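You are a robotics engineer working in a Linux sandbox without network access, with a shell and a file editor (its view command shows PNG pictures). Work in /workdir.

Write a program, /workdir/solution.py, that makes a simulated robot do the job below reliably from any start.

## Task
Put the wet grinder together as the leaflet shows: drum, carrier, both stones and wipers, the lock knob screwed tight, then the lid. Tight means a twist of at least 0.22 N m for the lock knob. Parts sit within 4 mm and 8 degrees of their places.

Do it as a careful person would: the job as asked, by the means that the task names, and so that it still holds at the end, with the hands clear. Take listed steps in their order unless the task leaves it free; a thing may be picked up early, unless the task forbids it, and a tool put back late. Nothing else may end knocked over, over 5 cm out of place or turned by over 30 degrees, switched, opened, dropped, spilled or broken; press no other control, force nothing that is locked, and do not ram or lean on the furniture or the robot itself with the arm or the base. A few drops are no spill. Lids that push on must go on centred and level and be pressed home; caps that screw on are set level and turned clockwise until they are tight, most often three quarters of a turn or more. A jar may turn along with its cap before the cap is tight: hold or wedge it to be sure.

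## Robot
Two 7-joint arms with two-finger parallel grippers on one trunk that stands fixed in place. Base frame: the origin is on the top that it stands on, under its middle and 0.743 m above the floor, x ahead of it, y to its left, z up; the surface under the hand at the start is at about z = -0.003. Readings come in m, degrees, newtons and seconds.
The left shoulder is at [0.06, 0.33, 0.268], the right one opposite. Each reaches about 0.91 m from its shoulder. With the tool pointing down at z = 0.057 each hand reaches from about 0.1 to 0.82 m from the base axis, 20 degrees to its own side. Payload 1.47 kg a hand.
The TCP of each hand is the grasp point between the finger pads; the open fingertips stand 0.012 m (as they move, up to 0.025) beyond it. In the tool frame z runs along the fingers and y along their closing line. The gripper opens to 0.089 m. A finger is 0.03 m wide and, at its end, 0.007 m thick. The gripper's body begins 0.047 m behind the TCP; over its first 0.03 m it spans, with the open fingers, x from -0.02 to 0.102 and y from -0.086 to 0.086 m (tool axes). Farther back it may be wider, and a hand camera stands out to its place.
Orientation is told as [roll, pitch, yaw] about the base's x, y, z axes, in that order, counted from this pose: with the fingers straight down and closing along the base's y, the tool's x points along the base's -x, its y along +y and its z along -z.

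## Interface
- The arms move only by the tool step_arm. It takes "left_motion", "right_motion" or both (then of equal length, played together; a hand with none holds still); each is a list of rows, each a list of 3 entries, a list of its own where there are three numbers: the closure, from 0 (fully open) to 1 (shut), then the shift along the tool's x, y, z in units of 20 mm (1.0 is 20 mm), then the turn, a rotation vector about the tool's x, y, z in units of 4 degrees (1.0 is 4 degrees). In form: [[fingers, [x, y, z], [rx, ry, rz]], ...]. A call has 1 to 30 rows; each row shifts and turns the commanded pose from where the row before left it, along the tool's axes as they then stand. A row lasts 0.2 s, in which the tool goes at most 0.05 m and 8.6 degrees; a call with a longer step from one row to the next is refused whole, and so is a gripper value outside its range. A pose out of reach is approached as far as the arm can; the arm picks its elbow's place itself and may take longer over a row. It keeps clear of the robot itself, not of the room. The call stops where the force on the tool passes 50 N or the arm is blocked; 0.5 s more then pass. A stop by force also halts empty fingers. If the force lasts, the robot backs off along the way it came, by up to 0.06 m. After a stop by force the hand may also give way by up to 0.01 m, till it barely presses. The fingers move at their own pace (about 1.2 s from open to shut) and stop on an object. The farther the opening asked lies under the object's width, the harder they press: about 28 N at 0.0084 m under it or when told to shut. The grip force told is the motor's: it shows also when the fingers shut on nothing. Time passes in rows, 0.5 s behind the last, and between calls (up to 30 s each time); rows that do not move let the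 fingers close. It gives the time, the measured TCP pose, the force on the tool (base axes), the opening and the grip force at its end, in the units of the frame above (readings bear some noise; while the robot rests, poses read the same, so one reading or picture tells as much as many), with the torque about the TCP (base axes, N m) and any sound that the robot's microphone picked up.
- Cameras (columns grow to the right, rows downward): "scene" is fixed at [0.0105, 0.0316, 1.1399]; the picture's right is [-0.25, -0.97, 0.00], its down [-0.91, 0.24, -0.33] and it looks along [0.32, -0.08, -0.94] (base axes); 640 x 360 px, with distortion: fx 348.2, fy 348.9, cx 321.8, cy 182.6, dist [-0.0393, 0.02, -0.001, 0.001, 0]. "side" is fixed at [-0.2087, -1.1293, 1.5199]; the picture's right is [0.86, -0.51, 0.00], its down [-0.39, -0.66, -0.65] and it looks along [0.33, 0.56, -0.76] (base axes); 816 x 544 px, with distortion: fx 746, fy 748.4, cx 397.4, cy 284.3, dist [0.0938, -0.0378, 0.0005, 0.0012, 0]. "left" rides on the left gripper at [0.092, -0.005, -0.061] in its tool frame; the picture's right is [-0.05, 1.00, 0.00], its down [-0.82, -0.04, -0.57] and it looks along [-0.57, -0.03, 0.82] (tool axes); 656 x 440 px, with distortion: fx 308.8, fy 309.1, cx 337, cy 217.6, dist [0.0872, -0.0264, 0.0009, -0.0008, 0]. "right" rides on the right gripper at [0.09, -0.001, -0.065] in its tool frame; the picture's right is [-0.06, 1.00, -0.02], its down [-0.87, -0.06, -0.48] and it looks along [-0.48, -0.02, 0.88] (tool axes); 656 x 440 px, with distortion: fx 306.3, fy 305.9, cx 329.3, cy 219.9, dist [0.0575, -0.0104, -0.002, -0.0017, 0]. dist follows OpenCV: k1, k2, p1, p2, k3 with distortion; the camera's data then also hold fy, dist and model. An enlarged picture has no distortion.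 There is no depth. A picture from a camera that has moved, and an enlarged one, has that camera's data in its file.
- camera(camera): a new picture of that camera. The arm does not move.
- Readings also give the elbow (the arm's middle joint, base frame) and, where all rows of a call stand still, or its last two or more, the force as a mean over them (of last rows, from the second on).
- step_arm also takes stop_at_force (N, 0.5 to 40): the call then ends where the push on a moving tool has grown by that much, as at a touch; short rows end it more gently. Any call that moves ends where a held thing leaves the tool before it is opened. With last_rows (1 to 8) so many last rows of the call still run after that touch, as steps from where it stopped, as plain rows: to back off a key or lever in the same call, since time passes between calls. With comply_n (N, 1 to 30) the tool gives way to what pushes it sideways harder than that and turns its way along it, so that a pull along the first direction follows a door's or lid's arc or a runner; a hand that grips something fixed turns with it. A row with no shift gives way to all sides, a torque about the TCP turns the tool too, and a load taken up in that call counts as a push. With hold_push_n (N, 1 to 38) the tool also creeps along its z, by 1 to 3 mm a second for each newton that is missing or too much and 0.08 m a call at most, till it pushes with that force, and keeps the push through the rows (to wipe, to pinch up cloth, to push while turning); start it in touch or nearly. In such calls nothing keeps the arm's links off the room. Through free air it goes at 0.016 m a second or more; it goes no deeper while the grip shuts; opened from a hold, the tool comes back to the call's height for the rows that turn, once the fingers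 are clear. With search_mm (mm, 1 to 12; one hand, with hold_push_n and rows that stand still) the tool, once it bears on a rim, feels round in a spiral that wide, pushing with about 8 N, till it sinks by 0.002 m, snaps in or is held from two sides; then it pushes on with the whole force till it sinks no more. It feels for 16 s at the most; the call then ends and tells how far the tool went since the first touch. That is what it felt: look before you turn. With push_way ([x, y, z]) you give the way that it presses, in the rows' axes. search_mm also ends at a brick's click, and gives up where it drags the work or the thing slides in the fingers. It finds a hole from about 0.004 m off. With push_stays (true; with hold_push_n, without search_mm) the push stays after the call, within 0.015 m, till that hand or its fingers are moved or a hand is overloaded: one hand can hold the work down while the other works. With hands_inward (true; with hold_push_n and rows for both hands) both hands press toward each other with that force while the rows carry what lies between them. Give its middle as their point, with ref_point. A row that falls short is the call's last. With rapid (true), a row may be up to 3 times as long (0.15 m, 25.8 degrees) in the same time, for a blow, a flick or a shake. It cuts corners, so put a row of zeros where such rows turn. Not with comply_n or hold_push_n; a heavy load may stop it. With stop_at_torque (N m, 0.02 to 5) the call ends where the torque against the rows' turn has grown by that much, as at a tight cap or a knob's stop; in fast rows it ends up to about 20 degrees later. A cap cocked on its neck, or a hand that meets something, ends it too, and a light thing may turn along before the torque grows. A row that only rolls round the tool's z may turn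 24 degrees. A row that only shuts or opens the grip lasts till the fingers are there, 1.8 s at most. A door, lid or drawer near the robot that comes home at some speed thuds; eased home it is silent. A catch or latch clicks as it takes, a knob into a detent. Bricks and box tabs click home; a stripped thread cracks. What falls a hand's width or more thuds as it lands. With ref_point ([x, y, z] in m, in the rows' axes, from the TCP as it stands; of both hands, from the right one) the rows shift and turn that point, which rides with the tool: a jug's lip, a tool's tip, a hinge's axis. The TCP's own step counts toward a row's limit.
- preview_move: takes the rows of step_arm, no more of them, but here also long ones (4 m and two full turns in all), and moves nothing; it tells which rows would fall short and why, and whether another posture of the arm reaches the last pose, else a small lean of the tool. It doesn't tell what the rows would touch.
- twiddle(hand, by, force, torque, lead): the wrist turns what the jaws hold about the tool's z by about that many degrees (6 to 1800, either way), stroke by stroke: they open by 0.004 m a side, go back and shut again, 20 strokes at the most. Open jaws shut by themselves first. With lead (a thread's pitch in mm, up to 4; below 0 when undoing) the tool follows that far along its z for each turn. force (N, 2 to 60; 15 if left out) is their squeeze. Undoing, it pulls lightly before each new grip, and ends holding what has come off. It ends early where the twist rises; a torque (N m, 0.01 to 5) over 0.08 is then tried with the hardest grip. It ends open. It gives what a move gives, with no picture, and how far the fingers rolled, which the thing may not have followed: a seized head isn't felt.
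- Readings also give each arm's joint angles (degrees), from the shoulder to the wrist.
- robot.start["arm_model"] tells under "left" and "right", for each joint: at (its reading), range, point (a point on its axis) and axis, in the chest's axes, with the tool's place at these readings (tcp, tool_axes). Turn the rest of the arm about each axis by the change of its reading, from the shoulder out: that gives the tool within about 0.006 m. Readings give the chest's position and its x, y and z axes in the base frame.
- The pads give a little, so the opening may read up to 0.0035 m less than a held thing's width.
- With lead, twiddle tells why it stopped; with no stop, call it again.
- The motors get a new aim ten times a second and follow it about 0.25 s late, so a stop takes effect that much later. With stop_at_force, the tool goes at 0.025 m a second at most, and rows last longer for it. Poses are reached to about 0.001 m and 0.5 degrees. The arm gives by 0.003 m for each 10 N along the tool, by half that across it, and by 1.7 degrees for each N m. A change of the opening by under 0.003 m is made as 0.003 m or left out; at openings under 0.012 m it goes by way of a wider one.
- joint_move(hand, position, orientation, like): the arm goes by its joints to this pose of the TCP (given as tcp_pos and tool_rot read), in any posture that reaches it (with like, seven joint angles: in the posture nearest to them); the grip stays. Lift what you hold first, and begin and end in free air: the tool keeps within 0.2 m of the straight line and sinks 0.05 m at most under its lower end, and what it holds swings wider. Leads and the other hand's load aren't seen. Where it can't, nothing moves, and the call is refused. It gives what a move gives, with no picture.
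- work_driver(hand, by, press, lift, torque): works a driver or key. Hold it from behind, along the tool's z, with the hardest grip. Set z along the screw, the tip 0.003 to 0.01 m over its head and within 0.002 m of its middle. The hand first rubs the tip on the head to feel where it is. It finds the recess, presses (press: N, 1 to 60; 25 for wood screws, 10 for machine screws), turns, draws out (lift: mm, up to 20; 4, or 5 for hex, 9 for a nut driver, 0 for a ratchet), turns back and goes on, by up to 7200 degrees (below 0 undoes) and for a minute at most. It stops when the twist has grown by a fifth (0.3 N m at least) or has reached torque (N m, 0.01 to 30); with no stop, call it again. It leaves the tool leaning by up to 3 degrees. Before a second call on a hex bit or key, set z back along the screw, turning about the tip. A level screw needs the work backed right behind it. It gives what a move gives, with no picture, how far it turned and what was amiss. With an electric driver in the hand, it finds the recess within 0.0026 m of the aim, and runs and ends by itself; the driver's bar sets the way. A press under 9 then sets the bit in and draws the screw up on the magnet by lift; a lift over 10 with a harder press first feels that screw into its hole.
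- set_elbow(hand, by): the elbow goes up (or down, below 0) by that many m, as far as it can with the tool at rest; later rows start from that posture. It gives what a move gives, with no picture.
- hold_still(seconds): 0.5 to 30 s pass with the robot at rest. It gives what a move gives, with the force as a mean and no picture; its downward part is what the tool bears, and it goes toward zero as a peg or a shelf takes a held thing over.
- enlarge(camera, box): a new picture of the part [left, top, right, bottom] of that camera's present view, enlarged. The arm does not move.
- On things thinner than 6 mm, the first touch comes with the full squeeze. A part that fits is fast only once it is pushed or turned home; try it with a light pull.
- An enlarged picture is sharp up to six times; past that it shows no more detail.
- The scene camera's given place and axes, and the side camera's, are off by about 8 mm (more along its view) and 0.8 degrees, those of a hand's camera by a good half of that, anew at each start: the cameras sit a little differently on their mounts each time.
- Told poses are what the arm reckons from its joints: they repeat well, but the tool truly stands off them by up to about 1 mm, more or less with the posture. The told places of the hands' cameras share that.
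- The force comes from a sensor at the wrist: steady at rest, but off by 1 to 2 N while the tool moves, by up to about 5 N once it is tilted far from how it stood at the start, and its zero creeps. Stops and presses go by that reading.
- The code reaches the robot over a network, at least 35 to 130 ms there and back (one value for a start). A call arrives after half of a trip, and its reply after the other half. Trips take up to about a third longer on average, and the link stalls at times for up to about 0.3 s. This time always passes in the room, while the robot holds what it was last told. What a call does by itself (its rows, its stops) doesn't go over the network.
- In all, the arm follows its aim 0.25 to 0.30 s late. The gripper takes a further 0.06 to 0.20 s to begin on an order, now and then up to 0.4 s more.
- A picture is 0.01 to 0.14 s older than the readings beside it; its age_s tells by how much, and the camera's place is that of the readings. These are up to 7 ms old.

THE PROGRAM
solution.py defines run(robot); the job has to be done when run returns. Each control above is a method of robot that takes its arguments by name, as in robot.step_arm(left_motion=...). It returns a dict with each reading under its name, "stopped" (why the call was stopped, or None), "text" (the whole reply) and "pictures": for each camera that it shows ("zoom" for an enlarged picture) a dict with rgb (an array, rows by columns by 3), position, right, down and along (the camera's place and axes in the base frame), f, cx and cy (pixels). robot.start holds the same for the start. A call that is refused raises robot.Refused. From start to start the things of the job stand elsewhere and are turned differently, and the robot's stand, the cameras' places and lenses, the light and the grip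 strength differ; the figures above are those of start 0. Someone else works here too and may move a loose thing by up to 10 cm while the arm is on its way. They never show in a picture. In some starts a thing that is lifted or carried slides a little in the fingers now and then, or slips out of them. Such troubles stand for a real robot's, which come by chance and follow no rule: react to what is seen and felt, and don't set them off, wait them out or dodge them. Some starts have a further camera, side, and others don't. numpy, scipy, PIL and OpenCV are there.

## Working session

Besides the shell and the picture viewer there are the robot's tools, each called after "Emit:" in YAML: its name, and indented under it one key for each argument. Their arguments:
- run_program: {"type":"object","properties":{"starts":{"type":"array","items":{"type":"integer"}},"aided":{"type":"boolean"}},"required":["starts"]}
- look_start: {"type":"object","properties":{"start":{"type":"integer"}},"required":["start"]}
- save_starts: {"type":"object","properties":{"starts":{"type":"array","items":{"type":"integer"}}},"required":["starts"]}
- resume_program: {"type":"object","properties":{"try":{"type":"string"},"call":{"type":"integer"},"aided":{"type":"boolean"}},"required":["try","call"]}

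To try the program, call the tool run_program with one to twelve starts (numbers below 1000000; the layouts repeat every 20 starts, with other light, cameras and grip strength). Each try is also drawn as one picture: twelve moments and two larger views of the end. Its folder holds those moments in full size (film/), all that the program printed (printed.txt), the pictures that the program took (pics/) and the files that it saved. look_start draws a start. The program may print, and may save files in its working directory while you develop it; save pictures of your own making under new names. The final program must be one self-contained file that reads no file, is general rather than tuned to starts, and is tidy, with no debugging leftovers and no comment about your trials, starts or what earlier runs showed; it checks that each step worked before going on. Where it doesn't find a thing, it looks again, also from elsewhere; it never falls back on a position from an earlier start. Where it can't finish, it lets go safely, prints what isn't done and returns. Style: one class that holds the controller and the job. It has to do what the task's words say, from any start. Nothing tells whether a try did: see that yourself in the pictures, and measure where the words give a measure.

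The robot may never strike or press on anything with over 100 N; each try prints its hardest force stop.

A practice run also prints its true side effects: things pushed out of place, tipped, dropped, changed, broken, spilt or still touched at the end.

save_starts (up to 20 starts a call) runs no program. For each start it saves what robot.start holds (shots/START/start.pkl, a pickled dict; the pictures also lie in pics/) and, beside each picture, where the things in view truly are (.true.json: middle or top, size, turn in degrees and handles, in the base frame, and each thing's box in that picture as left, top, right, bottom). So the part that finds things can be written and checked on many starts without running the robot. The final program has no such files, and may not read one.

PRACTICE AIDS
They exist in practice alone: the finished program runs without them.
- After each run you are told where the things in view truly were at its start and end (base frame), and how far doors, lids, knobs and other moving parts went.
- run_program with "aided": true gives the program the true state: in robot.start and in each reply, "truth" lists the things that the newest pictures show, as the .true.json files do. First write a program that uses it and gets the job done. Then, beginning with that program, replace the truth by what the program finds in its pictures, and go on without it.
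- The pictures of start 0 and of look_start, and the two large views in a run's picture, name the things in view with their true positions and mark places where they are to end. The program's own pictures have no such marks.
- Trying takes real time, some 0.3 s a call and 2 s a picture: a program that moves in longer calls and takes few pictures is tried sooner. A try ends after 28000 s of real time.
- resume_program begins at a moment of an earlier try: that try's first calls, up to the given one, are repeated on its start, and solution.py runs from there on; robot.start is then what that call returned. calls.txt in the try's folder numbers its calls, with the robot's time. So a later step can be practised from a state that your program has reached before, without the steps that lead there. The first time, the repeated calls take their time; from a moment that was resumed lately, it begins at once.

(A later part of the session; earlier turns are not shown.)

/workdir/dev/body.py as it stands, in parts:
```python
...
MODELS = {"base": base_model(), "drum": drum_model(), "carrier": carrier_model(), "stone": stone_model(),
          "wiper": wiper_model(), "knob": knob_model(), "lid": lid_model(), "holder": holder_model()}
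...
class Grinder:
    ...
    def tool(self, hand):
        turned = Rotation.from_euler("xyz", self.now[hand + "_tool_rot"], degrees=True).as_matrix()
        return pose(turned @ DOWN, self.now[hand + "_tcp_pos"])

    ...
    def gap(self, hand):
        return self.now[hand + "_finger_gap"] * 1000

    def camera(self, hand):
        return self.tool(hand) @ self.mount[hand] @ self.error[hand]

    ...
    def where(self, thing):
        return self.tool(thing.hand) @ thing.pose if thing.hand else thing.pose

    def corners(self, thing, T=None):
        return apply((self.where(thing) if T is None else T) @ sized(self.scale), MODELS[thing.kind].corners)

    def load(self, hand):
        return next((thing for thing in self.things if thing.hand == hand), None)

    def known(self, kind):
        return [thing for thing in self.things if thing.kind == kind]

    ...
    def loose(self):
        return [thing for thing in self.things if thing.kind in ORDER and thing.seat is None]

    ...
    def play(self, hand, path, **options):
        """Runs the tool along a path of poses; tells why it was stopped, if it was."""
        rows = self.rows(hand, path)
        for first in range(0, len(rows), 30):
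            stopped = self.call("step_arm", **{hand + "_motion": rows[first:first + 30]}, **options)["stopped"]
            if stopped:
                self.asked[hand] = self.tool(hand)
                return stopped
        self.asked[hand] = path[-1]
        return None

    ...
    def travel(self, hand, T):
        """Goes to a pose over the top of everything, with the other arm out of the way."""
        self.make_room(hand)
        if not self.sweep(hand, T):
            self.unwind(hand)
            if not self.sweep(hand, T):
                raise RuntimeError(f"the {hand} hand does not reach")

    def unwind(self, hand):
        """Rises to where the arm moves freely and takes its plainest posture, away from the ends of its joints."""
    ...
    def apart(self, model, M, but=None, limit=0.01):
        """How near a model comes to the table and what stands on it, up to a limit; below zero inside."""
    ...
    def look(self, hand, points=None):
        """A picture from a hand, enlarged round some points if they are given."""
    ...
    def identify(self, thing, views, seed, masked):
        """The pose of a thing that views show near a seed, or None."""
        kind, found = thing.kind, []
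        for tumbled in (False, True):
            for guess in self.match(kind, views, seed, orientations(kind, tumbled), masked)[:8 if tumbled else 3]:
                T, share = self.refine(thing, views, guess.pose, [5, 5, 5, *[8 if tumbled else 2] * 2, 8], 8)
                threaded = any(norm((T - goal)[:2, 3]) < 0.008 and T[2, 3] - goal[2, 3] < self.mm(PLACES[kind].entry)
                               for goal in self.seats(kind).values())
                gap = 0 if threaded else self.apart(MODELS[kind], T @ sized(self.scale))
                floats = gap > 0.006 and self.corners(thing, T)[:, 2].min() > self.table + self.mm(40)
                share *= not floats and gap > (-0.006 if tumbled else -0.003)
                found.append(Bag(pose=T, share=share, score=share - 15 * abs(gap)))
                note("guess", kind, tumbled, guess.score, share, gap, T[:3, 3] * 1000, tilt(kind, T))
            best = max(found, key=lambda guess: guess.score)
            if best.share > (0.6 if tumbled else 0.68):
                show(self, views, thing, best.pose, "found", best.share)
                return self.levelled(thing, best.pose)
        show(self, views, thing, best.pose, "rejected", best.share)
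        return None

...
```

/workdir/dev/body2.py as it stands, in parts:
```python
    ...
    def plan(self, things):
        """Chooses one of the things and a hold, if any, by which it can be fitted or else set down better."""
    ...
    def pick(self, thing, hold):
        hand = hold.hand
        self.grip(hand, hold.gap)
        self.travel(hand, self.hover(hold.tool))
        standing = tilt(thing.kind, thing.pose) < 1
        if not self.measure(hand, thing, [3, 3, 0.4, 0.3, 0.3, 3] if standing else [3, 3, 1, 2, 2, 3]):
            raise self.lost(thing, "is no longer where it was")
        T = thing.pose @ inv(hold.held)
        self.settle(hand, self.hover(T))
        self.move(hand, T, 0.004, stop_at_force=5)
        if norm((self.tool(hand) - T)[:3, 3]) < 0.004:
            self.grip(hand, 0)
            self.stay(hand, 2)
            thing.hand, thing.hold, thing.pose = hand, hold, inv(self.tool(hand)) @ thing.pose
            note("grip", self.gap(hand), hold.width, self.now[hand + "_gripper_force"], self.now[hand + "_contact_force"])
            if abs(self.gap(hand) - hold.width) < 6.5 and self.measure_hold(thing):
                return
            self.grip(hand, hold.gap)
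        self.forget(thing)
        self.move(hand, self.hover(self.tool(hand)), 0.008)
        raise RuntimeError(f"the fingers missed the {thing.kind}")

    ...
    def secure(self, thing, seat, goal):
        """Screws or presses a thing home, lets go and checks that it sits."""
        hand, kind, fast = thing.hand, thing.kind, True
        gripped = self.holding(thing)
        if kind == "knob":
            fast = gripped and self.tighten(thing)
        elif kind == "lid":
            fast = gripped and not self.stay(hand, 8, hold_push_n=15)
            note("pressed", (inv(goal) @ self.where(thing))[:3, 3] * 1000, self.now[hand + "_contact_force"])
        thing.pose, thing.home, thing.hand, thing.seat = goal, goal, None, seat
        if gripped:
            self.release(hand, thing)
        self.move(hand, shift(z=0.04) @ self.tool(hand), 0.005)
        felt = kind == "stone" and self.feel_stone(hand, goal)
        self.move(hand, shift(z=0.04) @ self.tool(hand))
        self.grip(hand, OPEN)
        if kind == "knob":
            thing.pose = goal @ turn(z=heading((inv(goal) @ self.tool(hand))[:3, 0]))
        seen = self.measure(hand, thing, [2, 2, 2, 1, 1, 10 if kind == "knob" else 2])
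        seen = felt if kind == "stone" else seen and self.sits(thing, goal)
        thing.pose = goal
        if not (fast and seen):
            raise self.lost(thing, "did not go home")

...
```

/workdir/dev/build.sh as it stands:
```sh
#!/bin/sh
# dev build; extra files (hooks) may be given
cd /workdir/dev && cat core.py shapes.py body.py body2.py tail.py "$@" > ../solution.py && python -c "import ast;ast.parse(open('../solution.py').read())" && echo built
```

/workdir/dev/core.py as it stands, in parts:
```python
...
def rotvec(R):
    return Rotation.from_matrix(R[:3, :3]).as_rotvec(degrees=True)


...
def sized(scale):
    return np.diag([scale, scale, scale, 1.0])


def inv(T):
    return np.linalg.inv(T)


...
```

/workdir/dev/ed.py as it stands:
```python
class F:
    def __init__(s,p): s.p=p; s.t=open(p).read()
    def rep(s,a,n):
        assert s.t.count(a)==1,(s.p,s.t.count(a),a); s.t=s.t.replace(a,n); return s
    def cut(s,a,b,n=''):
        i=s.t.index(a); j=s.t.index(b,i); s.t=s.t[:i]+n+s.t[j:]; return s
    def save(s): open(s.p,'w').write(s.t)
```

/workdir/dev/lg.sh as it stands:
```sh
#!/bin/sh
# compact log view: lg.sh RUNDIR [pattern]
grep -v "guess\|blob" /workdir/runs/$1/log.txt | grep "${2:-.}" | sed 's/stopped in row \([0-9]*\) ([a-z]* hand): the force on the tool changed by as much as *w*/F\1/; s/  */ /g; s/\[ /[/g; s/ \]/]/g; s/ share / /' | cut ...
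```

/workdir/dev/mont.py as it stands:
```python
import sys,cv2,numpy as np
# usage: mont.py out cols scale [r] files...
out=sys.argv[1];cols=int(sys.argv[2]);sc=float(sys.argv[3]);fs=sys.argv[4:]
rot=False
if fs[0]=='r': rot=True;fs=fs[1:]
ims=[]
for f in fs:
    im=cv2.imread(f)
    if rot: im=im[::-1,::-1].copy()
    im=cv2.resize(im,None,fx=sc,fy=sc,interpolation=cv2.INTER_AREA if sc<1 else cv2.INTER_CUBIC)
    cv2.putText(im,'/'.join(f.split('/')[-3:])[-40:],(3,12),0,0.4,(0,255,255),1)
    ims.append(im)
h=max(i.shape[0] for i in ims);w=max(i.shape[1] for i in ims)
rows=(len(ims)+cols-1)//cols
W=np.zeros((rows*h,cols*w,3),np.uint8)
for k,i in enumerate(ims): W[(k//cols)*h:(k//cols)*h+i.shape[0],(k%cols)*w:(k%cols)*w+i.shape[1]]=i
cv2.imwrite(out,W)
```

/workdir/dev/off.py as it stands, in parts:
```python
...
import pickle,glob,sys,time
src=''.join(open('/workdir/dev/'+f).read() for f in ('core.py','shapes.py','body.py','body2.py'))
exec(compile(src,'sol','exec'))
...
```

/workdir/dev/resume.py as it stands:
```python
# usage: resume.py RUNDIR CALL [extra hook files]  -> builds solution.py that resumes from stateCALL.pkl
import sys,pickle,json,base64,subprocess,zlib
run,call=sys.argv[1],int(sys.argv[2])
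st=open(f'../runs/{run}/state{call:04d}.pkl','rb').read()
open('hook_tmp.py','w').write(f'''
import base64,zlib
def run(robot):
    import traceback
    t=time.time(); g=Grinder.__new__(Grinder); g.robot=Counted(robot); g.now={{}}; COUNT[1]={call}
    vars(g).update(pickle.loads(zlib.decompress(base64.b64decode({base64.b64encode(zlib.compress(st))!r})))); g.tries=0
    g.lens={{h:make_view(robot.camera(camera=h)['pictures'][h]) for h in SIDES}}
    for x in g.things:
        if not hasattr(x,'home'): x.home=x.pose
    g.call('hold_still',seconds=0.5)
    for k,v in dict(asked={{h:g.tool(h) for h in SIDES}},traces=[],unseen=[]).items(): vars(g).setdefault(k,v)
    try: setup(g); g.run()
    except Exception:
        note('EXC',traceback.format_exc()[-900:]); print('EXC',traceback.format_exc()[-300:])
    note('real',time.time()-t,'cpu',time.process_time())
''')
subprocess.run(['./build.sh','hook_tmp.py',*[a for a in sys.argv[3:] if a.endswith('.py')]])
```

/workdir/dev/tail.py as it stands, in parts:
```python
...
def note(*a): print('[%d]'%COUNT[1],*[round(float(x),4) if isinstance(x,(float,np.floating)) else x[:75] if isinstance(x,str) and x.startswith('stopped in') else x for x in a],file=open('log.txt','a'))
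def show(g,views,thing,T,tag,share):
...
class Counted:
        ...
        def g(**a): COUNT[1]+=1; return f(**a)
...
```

```bash
cd /workdir/dev
python - <<'E'
from ed import F
F('body2.py').rep('''        elif kind == "lid":
''','''        elif kind == "lid" and self.where(thing)[2, 3] > goal[2, 3]:
''').save()
E
./lg.sh 030_start207 "" 140 | sed -n '/install wiper/,/install lid/p' | grep -v "found lid\|found knob 0.[89]\|twiddle"; echo; ./lg.sh 030_start211 "" 140 | grep -B9 -A8 "cannot be"
```

```text
[214] == install wiper try 1 cpu 35
[216] plan wiper right puts 1.7252 14.467 22.467 [0.45 76.72 0.11 111.82 -0. 0.]
[219] v028 measure wiper 0.99 [0.63 0.16 -0.3 -0.03 -0.04 -0.38]
[222] MISHAP the fingers missed the wiper
[231] v029 found wiper 0.92 [141.04 140.1 100.31 0.27 102.77]
[256] v032 found wiper 0.77 [161.89 110.07 100.17 10.95 98.38]
[256] == install wiper try 2 cpu 52
[260] plan wiper right puts 2.5893 14.467 22.467 [0.45 76.84 0.11 111.55 -1.99 -0.27]
[264] v033 measure wiper 0.83 [0.67 0.13 0.3 -0.56 0.93 0.21]
[267] MISHAP the fingers missed the wiper
[289] v036 found wiper 0.86 [140.75 140.15 99.44 0.26 103.56]
[296] v037 found wiper 0.69 [156.63 109.28 102.74 33.48 99.2]
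[296] == install wiper try 3 cpu 69
[300] plan wiper right puts 4.0739 14.467 22.467 [0.45 77.62 0.11 111.7 -14.7 -4.89]
[304] v038 measure wiper 0.43 [2.33 0.04 0.09 0.3 2.39 0.12]
[304] MISHAP the wiper is no longer where it was
[313] v039 found wiper 0.84 [140.85 140.04 100.37 0.11 103.2]
[337] v042 found wiper 0.60 [165.19 111.32 98.75 9.38 99.71]
[337] == install wiper try 4 cpu 88
[340] plan wiper right puts 6.183 37.345 53.345 [0.48 80.24 0.11 202.96 -0. -0.]
[344] v043 measure wiper 0.95 [-0.24 0.68 -0.65 -0.12 -0.05 -0.41]
[350] grip 37.3 37.345 27.9 [0.3, -0.5, -0.3]
[351] v044 hold wiper 0.98 [-0.68 0.25 1.07 0.01 0.07 0.07]
[352] lifted 37.3 [0.3, -0.6, -0.8] None
[356] v045 hold wiper 0.98 [0.09 0.14 0.11 0.12 0.33 -0.07]
[357] v046 measure carrier 0.74 [-0.32 -0.46 0.34 0.09 0.5 -0.8]
[360] lowered wiper 0.014 None [0.16 0.01 14.88] [0.5, -0.6, -0.9] [0.1, 0.02, 0.0]
[365] v047 measure wiper 0.97 [-1.16 0.29 -0.89 0.05 -0.15 -0.2]
[365] == install wiper try 1 cpu 95
[367] plan wiper right puts 0.7125 14.467 30.467 [0.46 76.49 0.11 112.86 5. 7.94]
[370] v048 measure wiper 0.98 [-0.57 -1.24 -0.4 4.48 -2.01 -1.64]
[374] grip 14.8 14.467 27.7 [0.7, -0.8, -0.6]
[375] v049 hold wiper 0.99 [-2.03 -0.07 1.72 0.54 1.59 -0.1]
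[376] lifted 14.4 [0.5, -0.7, -1.0] None
[379] v050 hold wiper 0.98 [0.57 0. -1.08 0.42 2.69 0.07]
[380] v051 measure carrier 0.77 [-0.23 -0.43 0.29 0.04 -0.25 -0.73]
[382] lowered wiper 0.0 F29[0.09 0.22 59.65] [0.2, -0.3, -0.7] [0.06, 0.02, 0.0]
[387] v052 measure wiper 0.94 [-0.36 -0.69 3.72 0.28 -0.18 -0.69]
[387] == install knob try 1 cpu 96
[389] plan knob right puts 0.0724 33.6441 49.6441 [0.47 -45.78 0.03 91.82 0. -0.]
[393] v053 measure knob 0.99 [0.46 -0.03 0.01 0.01 -0. 0.36]
[398] grip 33.1 33.6441 27.5 [0.3, -0.9, -0.6]
[399] v054 hold knob 0.99 [0.2 0.25 -0.2 0.15 0.2 -0.28]
[400] lifted 33.1 [0.5, -0.5, -1.0] None
[402] SOUND thud
[402] STOP in row 17 (right hand): the held thing left the tool; the commanded pose is now the measured one
[402] MISHAP stopped in row 17 (right hand): the held thing left the tool; the commanded
[419] v056 rejected knob 0.23 [384.92 -704.19 55.32 100.55 122.48]
[427] v057 rejected knob 0.37 [410.22 -278.93 168.38 0.67 57.13]
[450] v058 found knob 0.72 [482.05 -782.08 6.72 86.92 52.5]
[450] == install knob try 2 cpu 114
[452] plan knob right rests 8.2987 33.6441 41.6441 [0.59 -46.35 0.03 28.36 -14.36 -48.99]
[457] v059 measure knob 0.87 [-0.29 0.36 -1.78 0.78 -3.43 -0.26]
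[460] MISHAP the fingers missed the knob
[475] == install knob try 3 cpu 122
[477] plan knob right rests 21.3795 39.2515 55.2515 [0.61 -47.21 0.03 194.7 -2.78 8.63]
[481] v062 measure knob 0.97 [0.02 -0.18 -1.42 0.35 -0.07 0.2]
[485] grip 38.0 39.2515 27.3 [0.3, -0.3, -0.5]
[486] v063 hold knob 1.00 [-0.26 0.14 0.16 0.17 -0.71 1.95]
[487] lifted 38.0 [0.2, -0.1, -1.0] None
[488] set down knob 5.7982 27.4578 [0.45 -45.29 0.02 165.29 -13.71 -52.23]
[499] == install knob try 4 cpu 129
[501] plan knob right puts 0.5307 33.6441 49.6441 [0.46 -45.37 0.03 133.72 0. -0.]
[504] v065 measure knob 1.00 [-0.07 -0.16 0.07 0. 0.01 -0.34]
[509] grip 33.1 33.6441 27.9 [-0.1, -0.2, -0.5]
[510] v066 hold knob 0.99 [-0.12 0.13 -0.52 0.06 0.18 -0.01]
[511] lifted 33.1 [-0.1, -0.4, -1.0] None
[515] v067 hold knob 0.99 [0.03 -0.22 -0.17 -0.15 -0.06 0.33]
[516] v068 measure base 0.97 [0.23 0.02 0. -0. 0. -0.]
[518] lowered knob 0.0 F20[-0.15 0.18 11.15] [0.3, 0.0, -0.2] [0.07, -0.07, 0.0]
[527] v069 measure knob 0.99 [0.13 -0.29 1.72 0.05 0.03 -0.63]
[527] == install lid try 1 cpu 138

[191] v021 measure stone 0.95 [0.53 2.7 1.61 -0.38 0.01 1.17]
[191] == install stone try 1 cpu 31
[193] plan stone left puts 2.1092 49.8866 65.8866 [0.32 -8.03 0.06 186.28 10.96 -7.76]
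[196] v022 measure stone 0.97 [-0.19 0.49 -0.39 0.01 -0.03 -0.15]
[200] grip 50.0 49.8866 27.1 [-0.5, 0.8, 0.4]
[201] v023 hold stone 0.97 [-0.16 0.09 0.7 0.01 0.29 -0.]
[202] lifted 50.0 [-0.4, 0.5, -2.9] None
[205] v024 hold stone 0.92 [0.24 -0.03 2.11 0.06 -1.67 -0.08]
[206] v025 measure carrier 0.71 [0.03 0.87 -0.23 0.28 -0.11 -0.07]
[206] MISHAP the stone cannot be fitted as it is held
[207] == install stone try 2 cpu 35
[211] v026 hold stone 0.89 [-0.49 -0.09 0.24 0.03 -0.2 -0.03]
[212] v027 measure carrier 0.80 [-0.41 -0.01 -0.36 -0.1 -0.03 -0.09]
[215] lowered stone 0.019 None [-0.02 -0.54 19.04] [-0.7, 0.8, -2.5] [-0.11, -0.11, -0.01]
[219] felt F170.9526
[223] v028 measure stone 0.90 [0.81 -2.46 1.54 0.05 0.05 0.3]
[223] == install wiper try 1 cpu 35
[225] plan wiper left puts 0.6353 13.9294 21.9294 [0.33 5.31 0.11 173.25 0. 0.]
```

```bash
cd /workdir/dev; sed -n 217,223p ../runs/030_start207/calls.txt; python - <<'E'
from ed import F
F('body2.py').rep('''        self.move(hand, T, 0.004, stop_at_force=5)
''','''        self.move(hand, T, 0.004, stop_at_force=5)
        note("descended", self.now["stopped"], (inv(T) @ self.tool(hand))[:3, 3] * 1000, self.now[hand + "_contact_force"], self.now[hand + "_moment"], self.gap(hand))
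''').save()
E
cat > hook_exp.py <<'E'
def setup(g):
    w,hold=g.plan([t for t in g.loose() if t.kind=='wiper']); h=hold.hand
    mv=g.move
    def move(hand,T,pace=.02,**k):
        s=mv(hand,T,pace,**k); note('mv',s,(inv(T)@g.tool(hand))[:3,3]*1000,rotvec(inv(T)@g.tool(hand)),g.now[h+'_joint angles'],g.gap(h))
        if k:
            v=g.look(h,g.corners(w)); show(g,[v],w,w.pose,'x',1); v=g.look(h); show(g,[v],w,w.pose,'x',1); g.robot.camera(camera='scene'); raise SystemError
        return s
    g.move=move; g.pick(w,hold)
E
python resume.py 030_start207 214 hook_exp.py
```

```text
217 474.1 s step_arm
218 480.1 s step_arm
219 480.1 s enlarge
220 481.4 s step_arm
221 483.3 s step_arm
222 485.9 s step_arm
223 492.5 s step_arm
built
```

Emit:
resume_program:
  try: "030_start207"
  call: 214

```text
start 207: the program ran to its end; ended at 486 s after 14 calls; force stops 0; side effects: none; picture: runs/034_start207/film.png
truly, at the start (base frame, m): wet grinder base middle [0.424, -0.251, 0.093], turned -92.0 degrees; grinder drum middle [0.425, 0.011, 0.052], turned -101.0 degrees; roller carrier middle [0.39, -0.489, 0.038], turned -61.0 degrees; roller stone middle [0.178, 0.037, 0.031], turned -169.0 degrees; roller stone middle [0.195, -0.053, 0.032], turned -172.0 degrees; batter wiper middle [0.141, 0.14, 0.052], turned 103.0 degrees; batter wiper middle [0.164, 0.11, 0.052], turned -82.0 degrees; grinder lid middle [0.582, -0.545, 0.019], turned -82.0 degrees; lock knob middle [0.386, -0.665, 0.005], turned -73.0 degrees; roller holder middle [0.176, 0.049, 0.013], turned -79.0 degrees; wet grinder leaflet middle [0.812, -0.544, 0.124], turned -75.0 degrees
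truly, at the end (base frame, m): wet grinder base middle [0.424, -0.251, 0.093], turned -92.0 degrees; grinder drum middle [0.36, -0.249, 0.133], turned -39.0 degrees; roller carrier middle [0.361, -0.25, 0.134], turned -92.0 degrees; roller stone middle [0.358, -0.301, 0.112], turned -92.0 degrees; roller stone middle [0.362, -0.202, 0.112], turned -92.0 degrees; batter wiper middle [0.141, 0.14, 0.052], turned 103.0 degrees; batter wiper middle [0.164, 0.11, 0.052], turned -82.0 degrees; grinder lid middle [0.582, -0.545, 0.019], turned -82.0 degrees; lock knob middle [0.386, -0.665, 0.005], turned -73.0 degrees; roller holder middle [0.176, 0.049, 0.013], turned -79.0 degrees
EXC ok(h,g.corners(w)); show(g,[v],w,w.pose,'x',1); v=g.look(h); show(g,[v],w,w.pose,'x',1); g.robot.camera(camera='scene'); raise SystemError
                                                                                                                                   ^^^^^^^^^^^^^^^^^
SystemError
```

```bash
cd /workdir/dev; ./lg.sh 034_start207 "" 220 | head -12; python mont.py m.png 2 0.8 ../runs/034_start207/v00* ../runs/034_start207/pics/*scene.png
```

```text
[217] plan wiper right puts 1.7252 14.467 22.467 [0.45 76.72 0.11 111.82 -0. 0.]
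[220] v000 measure wiper 1.00 [0.68 0.31 -0.28 -0.1 -0.05 -0.14]
[221] mv None [0.74 -0.92 0.25] [0. 0.16 0.3] [172.6, -21.5, -90.9, 124.9, -26.1, 57.6, 88.2] 22.0
[222] mv None [-0.24 -0.46 0.45] [0. 0.26 0.3] [172.4, -21.5, -90.6, 125.1, -26.0, 57.6, 88.3] 22.0
[223] mv None [1.64 0.39 -38.24] [0. 0.16 0.3] [175.4, -31.2, -92.4, 125.7, -37.5, 59.1, 96.1] 22.0
[224] v001 x wiper 1.00 [0. 0. 0. -0. -0. -0.]
[225] v002 x wiper 1.00 [0. 0. 0. -0. -0. -0.]
[226] EXC Traceback (most recent call last):
 File "solution.py", line 1587, in run
 try: setup(g); g.run()
 ~~~~~^^^
 File "solution.py", line 1599, in setup
```

View /workdir/dev/m.png

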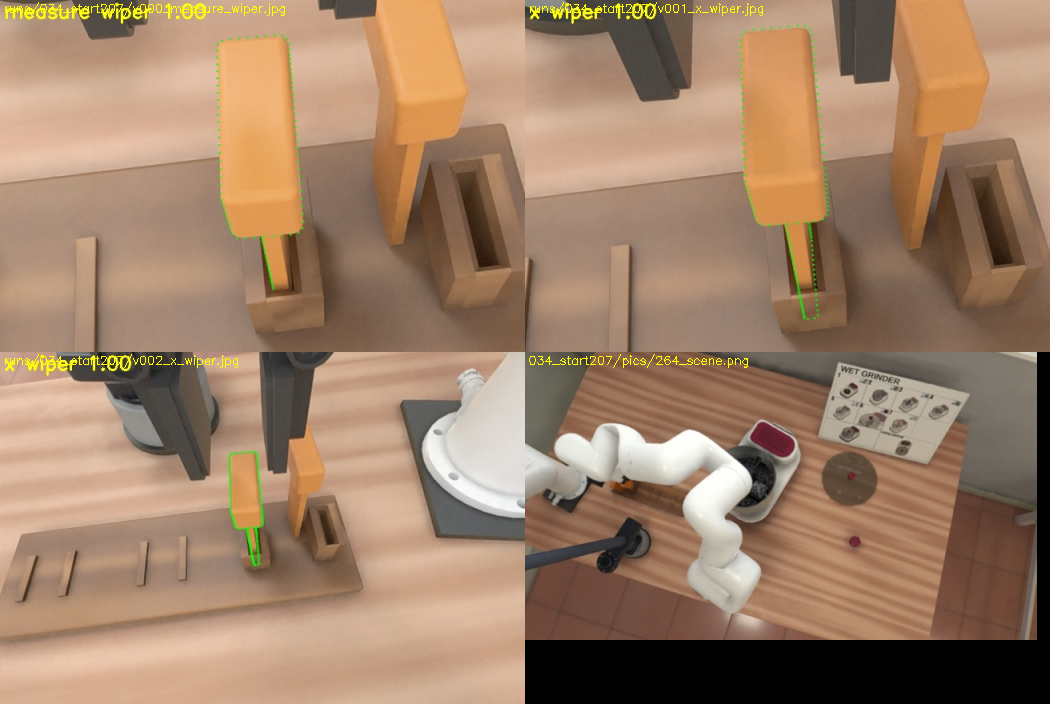

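```bash
cd /workdir/dev; grep "guess wiper" ../runs/030_start207/log.txt | awk -F'[][]' '$2>=232 && $2<=256' | head -5; python -c "
import pickle;s=pickle.load(open('../shots/0/start.pkl','rb'));print(s['arm_model']['right']['range'])"; python - <<'E'
from ed import F
F('body.py').rep('''self.apart(MODELS[kind], T @ sized(self.scale))
''','''self.apart(MODELS[kind], T @ sized(self.scale), *self.known("holder"))
''').rep('''        if not self.sweep(hand, T):
            self.unwind(hand)
''','''        if not self.sweep(hand, T) or abs(self.now[hand + "_joint angles"][0]) > 155:
            self.unwind(hand)
''').rep('''        self.asked[hand] = self.tool(hand)

    def sweep''','''        self.asked[hand] = self.tool(hand)
        note("unwound", self.now[hand + "_joint angles"])

    def sweep''').save()
F('body2.py').rep('''self.now[hand + "_contact_force"], self.now[hand + "_moment"], self.gap(hand))''','''self.now[hand + "_joint angles"])''').save()
E
python resume.py 030_start207 214 hook_exp.py
```

```text
[256] guess wiper False 3.3907 0.0 -0.0072 [164.18 110.39 100.41] 1.8702
[256] guess wiper False 2.5642 0.0 -0.0078 [164.12 111.04 118.5 ] 0.0777
[256] guess wiper False 2.556 0.0 -0.0076 [163.95 110.58 118.99] 2.1854
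[256] guess wiper True 3.1221 0.0 -0.0072 [164.52 110.45 100.49] 3.6707
[256] guess wiper True 2.6805 0.0 -0.008 [169.09 111.53 108.4 ] 5.1468
[[-175.0, 175.0], [-116.0, 118.0], [-175.0, 175.0], [-3.0, 181.0], [-175.0, 175.0], [-95.0, 178.0], [-175.0, 175.0]]
built
```

Emit:
resume_program:
  try: "030_start207"
  call: 214

```text
start 207: the program ran to its end; ended at 495 s after 16 calls; force stops 0; side effects: none; picture: runs/035_start207/film.png
truly, at the start (base frame, m): wet grinder base middle [0.424, -0.251, 0.093], turned -92.0 degrees; grinder drum middle [0.425, 0.011, 0.052], turned -101.0 degrees; roller carrier middle [0.39, -0.489, 0.038], turned -61.0 degrees; roller stone middle [0.178, 0.037, 0.031], turned -169.0 degrees; roller stone middle [0.195, -0.053, 0.032], turned -172.0 degrees; batter wiper middle [0.141, 0.14, 0.052], turned 103.0 degrees; batter wiper middle [0.164, 0.11, 0.052], turned -82.0 degrees; grinder lid middle [0.582, -0.545, 0.019], turned -82.0 degrees; lock knob middle [0.386, -0.665, 0.005], turned -73.0 degrees; roller holder middle [0.176, 0.049, 0.013], turned -79.0 degrees; wet grinder leaflet middle [0.812, -0.544, 0.124], turned -75.0 degrees
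truly, at the end (base frame, m): wet grinder base middle [0.424, -0.251, 0.093], turned -92.0 degrees; grinder drum middle [0.36, -0.249, 0.133], turned -39.0 degrees; roller carrier middle [0.361, -0.25, 0.134], turned -92.0 degrees; roller stone middle [0.358, -0.301, 0.112], turned -92.0 degrees; roller stone middle [0.362, -0.202, 0.112], turned -92.0 degrees; batter wiper middle [0.141, 0.14, 0.052], turned 103.0 degrees; batter wiper middle [0.164, 0.11, 0.052], turned -82.0 degrees; grinder lid middle [0.582, -0.545, 0.019], turned -82.0 degrees; lock knob middle [0.386, -0.665, 0.005], turned -73.0 degrees; roller holder middle [0.176, 0.049, 0.013], turned -79.0 degrees
EXC ok(h,g.corners(w)); show(g,[v],w,w.pose,'x',1); v=g.look(h); show(g,[v],w,w.pose,'x',1); g.robot.camera(camera='scene'); raise SystemError
                                                                                                                                   ^^^^^^^^^^^^^^^^^
SystemError
```

```bash
cd /workdir/dev; ./lg.sh 035_start207 "" 220 | head -7;  ./lg.sh 030_start203 "" 140 | sed -n '/STOP/,/install knob/p' | grep -v "found lid\|found knob 0.[89]\|twiddle"
```

```text
[217] plan wiper right puts 1.7252 14.467 22.467 [0.45 76.72 0.11 111.82 -0. 0.]
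[221] unwound [73.9, -5.3, 2.9, 109.2, -0.2, 76.0, 68.2]
[223] v000 measure wiper 1.00 [0.61 0.12 -0.3 -0.04 -0.04 -0.35]
[224] mv None [0.22 0.26 -0.36] [-0.05 -0.04 0.09] [72.3, 0.8, 4.4, 126.2, -0.2, 53.1, 68.6] 22.0
[225] mv None [-0.27 0.55 0.04] [-0.05 -0.04 -0.01] [71.8, 6.7, 4.9, 130.3, -1.0, 43.1, 69.2] 22.0
[226] v001 x wiper 1.00 [0. 0. 0. -0. -0. 0.]
[227] v002 x wiper 1.00 [0. 0. 0. -0. -0. 0.]
[215] STOP in row 8 (left hand): the held thing left the tool; the commanded pose is now the measured one
[215] MISHAP stopped in row 8 (left hand): the held thing left the tool; the commanded p
[224] v025 found wiper 0.80 [349.08 513.66 96.33 0.23 87.81]
[230] v026 rejected wiper 0.52 [350.05 480.27 96.48 33.68 81.39]
[253] v029 rejected stone 0.30 [344.09 433.57 44.19 17.45 78.47]
[259] v030 rejected stone 0.33 [319.72 147.82 100.61 67.12 140.92]
[283] v031 found stone 0.81 [127.76 13.28 20.34 0.11 147.82]
[292] v032 rejected wiper 0.49 [355.72 473.4 96.28 29.42 67.35]
[298] v033 found wiper 0.65 [350.77 480.7 96.41 29.18 78.63]
[298] == install stone try 2 cpu 100
[300] plan stone left puts 1.4293 49.7873 65.7873 [0.32 -77.89 0.04 225.71 0. -0.]
[304] v034 measure stone 0.98 [0.15 0.11 -0.26 -0.02 -0.05 -0.06]
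[308] grip 50.0 49.7873 27.5 [0.4, 0.4, 0.9]
[309] v035 hold stone 0.98 [-0.46 0.16 0.57 0.05 0.09 0.12]
[310] lifted 50.0 [0.7, -0.3, -2.3] None
[313] v036 hold stone 0.95 [-0.08 -0.07 -0.19 0.02 -0.14 -0.05]
[314] v037 measure carrier 0.81 [0.95 -0.45 0.08 -0.11 -0.73 0.16]
[317] lowered stone 0.014 None [0.09 -0.03 13.58] [0.8, 0.2, -2.2] [-0.03, 0.14, 0.0]
[321] felt F140.651
[325] v038 measure stone 0.99 [0.07 -0.93 0.47 -0.19 0.01 -1.16]
[325] == install wiper try 1 cpu 104
[327] plan wiper left puts 4.6218 35.8857 51.8857 [0.34 32.42 0.1 235.38 -0. -0.]
[331] v039 measure wiper 1.00 [-0.04 0.05 0.18 -0.03 -0.1 -0.18]
[335] grip 36.0 35.8857 28.0 [0.7, -0.1, 0.7]
[336] v040 hold wiper 0.99 [0.94 -0.2 -0.57 0.14 -1.26 0.04]
[337] lifted 36.0 [0.6, -0.3, -0.1] None
[341] v041 hold wiper 0.96 [-0.69 -0.51 0.27 0.12 1.22 0.05]
[342] v042 measure carrier 0.76 [1.13 -0.81 0.29 -0.32 -0.53 0.06]
[345] lowered wiper 0.016 None [-0.04 0.24 16.88] [1.5, -0.4, 1.6] [-0.02, 0.1, 0.0]
[350] v043 measure wiper 0.99 [-0.13 -0.01 -0.79 -0.16 -0.68 0.15]
[350] == install wiper try 1 cpu 108
[352] plan wiper left puts 1.9263 13.9017 29.9017 [0.32 28.2 0.11 141.99 -22.55 -18.51]
[355] v044 measure wiper 0.52 [-1.23 -0.14 -0.33 0.65 -0.71 -0.19]
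[355] MISHAP the wiper is no longer where it was
[378] v047 rejected wiper 0.48 [355.2 476.03 107.06 1.64 56.47]
[384] v048 rejected wiper 0.53 [406.75 91.45 174.11 95.71 -117.02]
[406] v049 rejected wiper 0.44 [355.64 479.97 101.08 2.2 95.79]
[413] v050 found wiper 0.79 [355.17 479.56 97.06 5.76 78.93]
[413] == install wiper try 2 cpu 164
[415] plan wiper left puts 0.4177 13.9017 29.9017 [0.33 26.99 0.11 141.91 -4.14 4.01]
[418] v051 measure wiper 0.79 [-0.32 0.02 -0.83 1.57 0.15 -0.11]
[422] grip 14.0 13.9017 28.1 [1.7, 1.1, 0.5]
[423] v052 hold wiper 1.00 [0.15 -0.27 -0.97 1.14 2.53 -0.06]
[424] lifted 14.0 [1.0, 0.1, -0.2] None
[427] v053 hold wiper 0.95 [-0.15 -0.3 0.21 -0.23 -0.51 -0.06]
[428] v054 measure carrier 0.83 [1.26 -0.4 0.17 -0.11 -0.78 0.33]
[431] lowered wiper 0.0 None [-0.45 -0.13 0.32] [1.2, -0.2, 0.7] [0.03, 0.17, -0.01]
[436] v055 measure wiper 1.00 [1.41 -0.96 0.37 0.33 0.06 -0.04]
[436] == install knob try 1 cpu 166
```

```bash
cd /workdir/dev; ./build.sh; rm -rf ../runs/02[0-7]*/pics ../runs/033*/pics
```

```text
built
```

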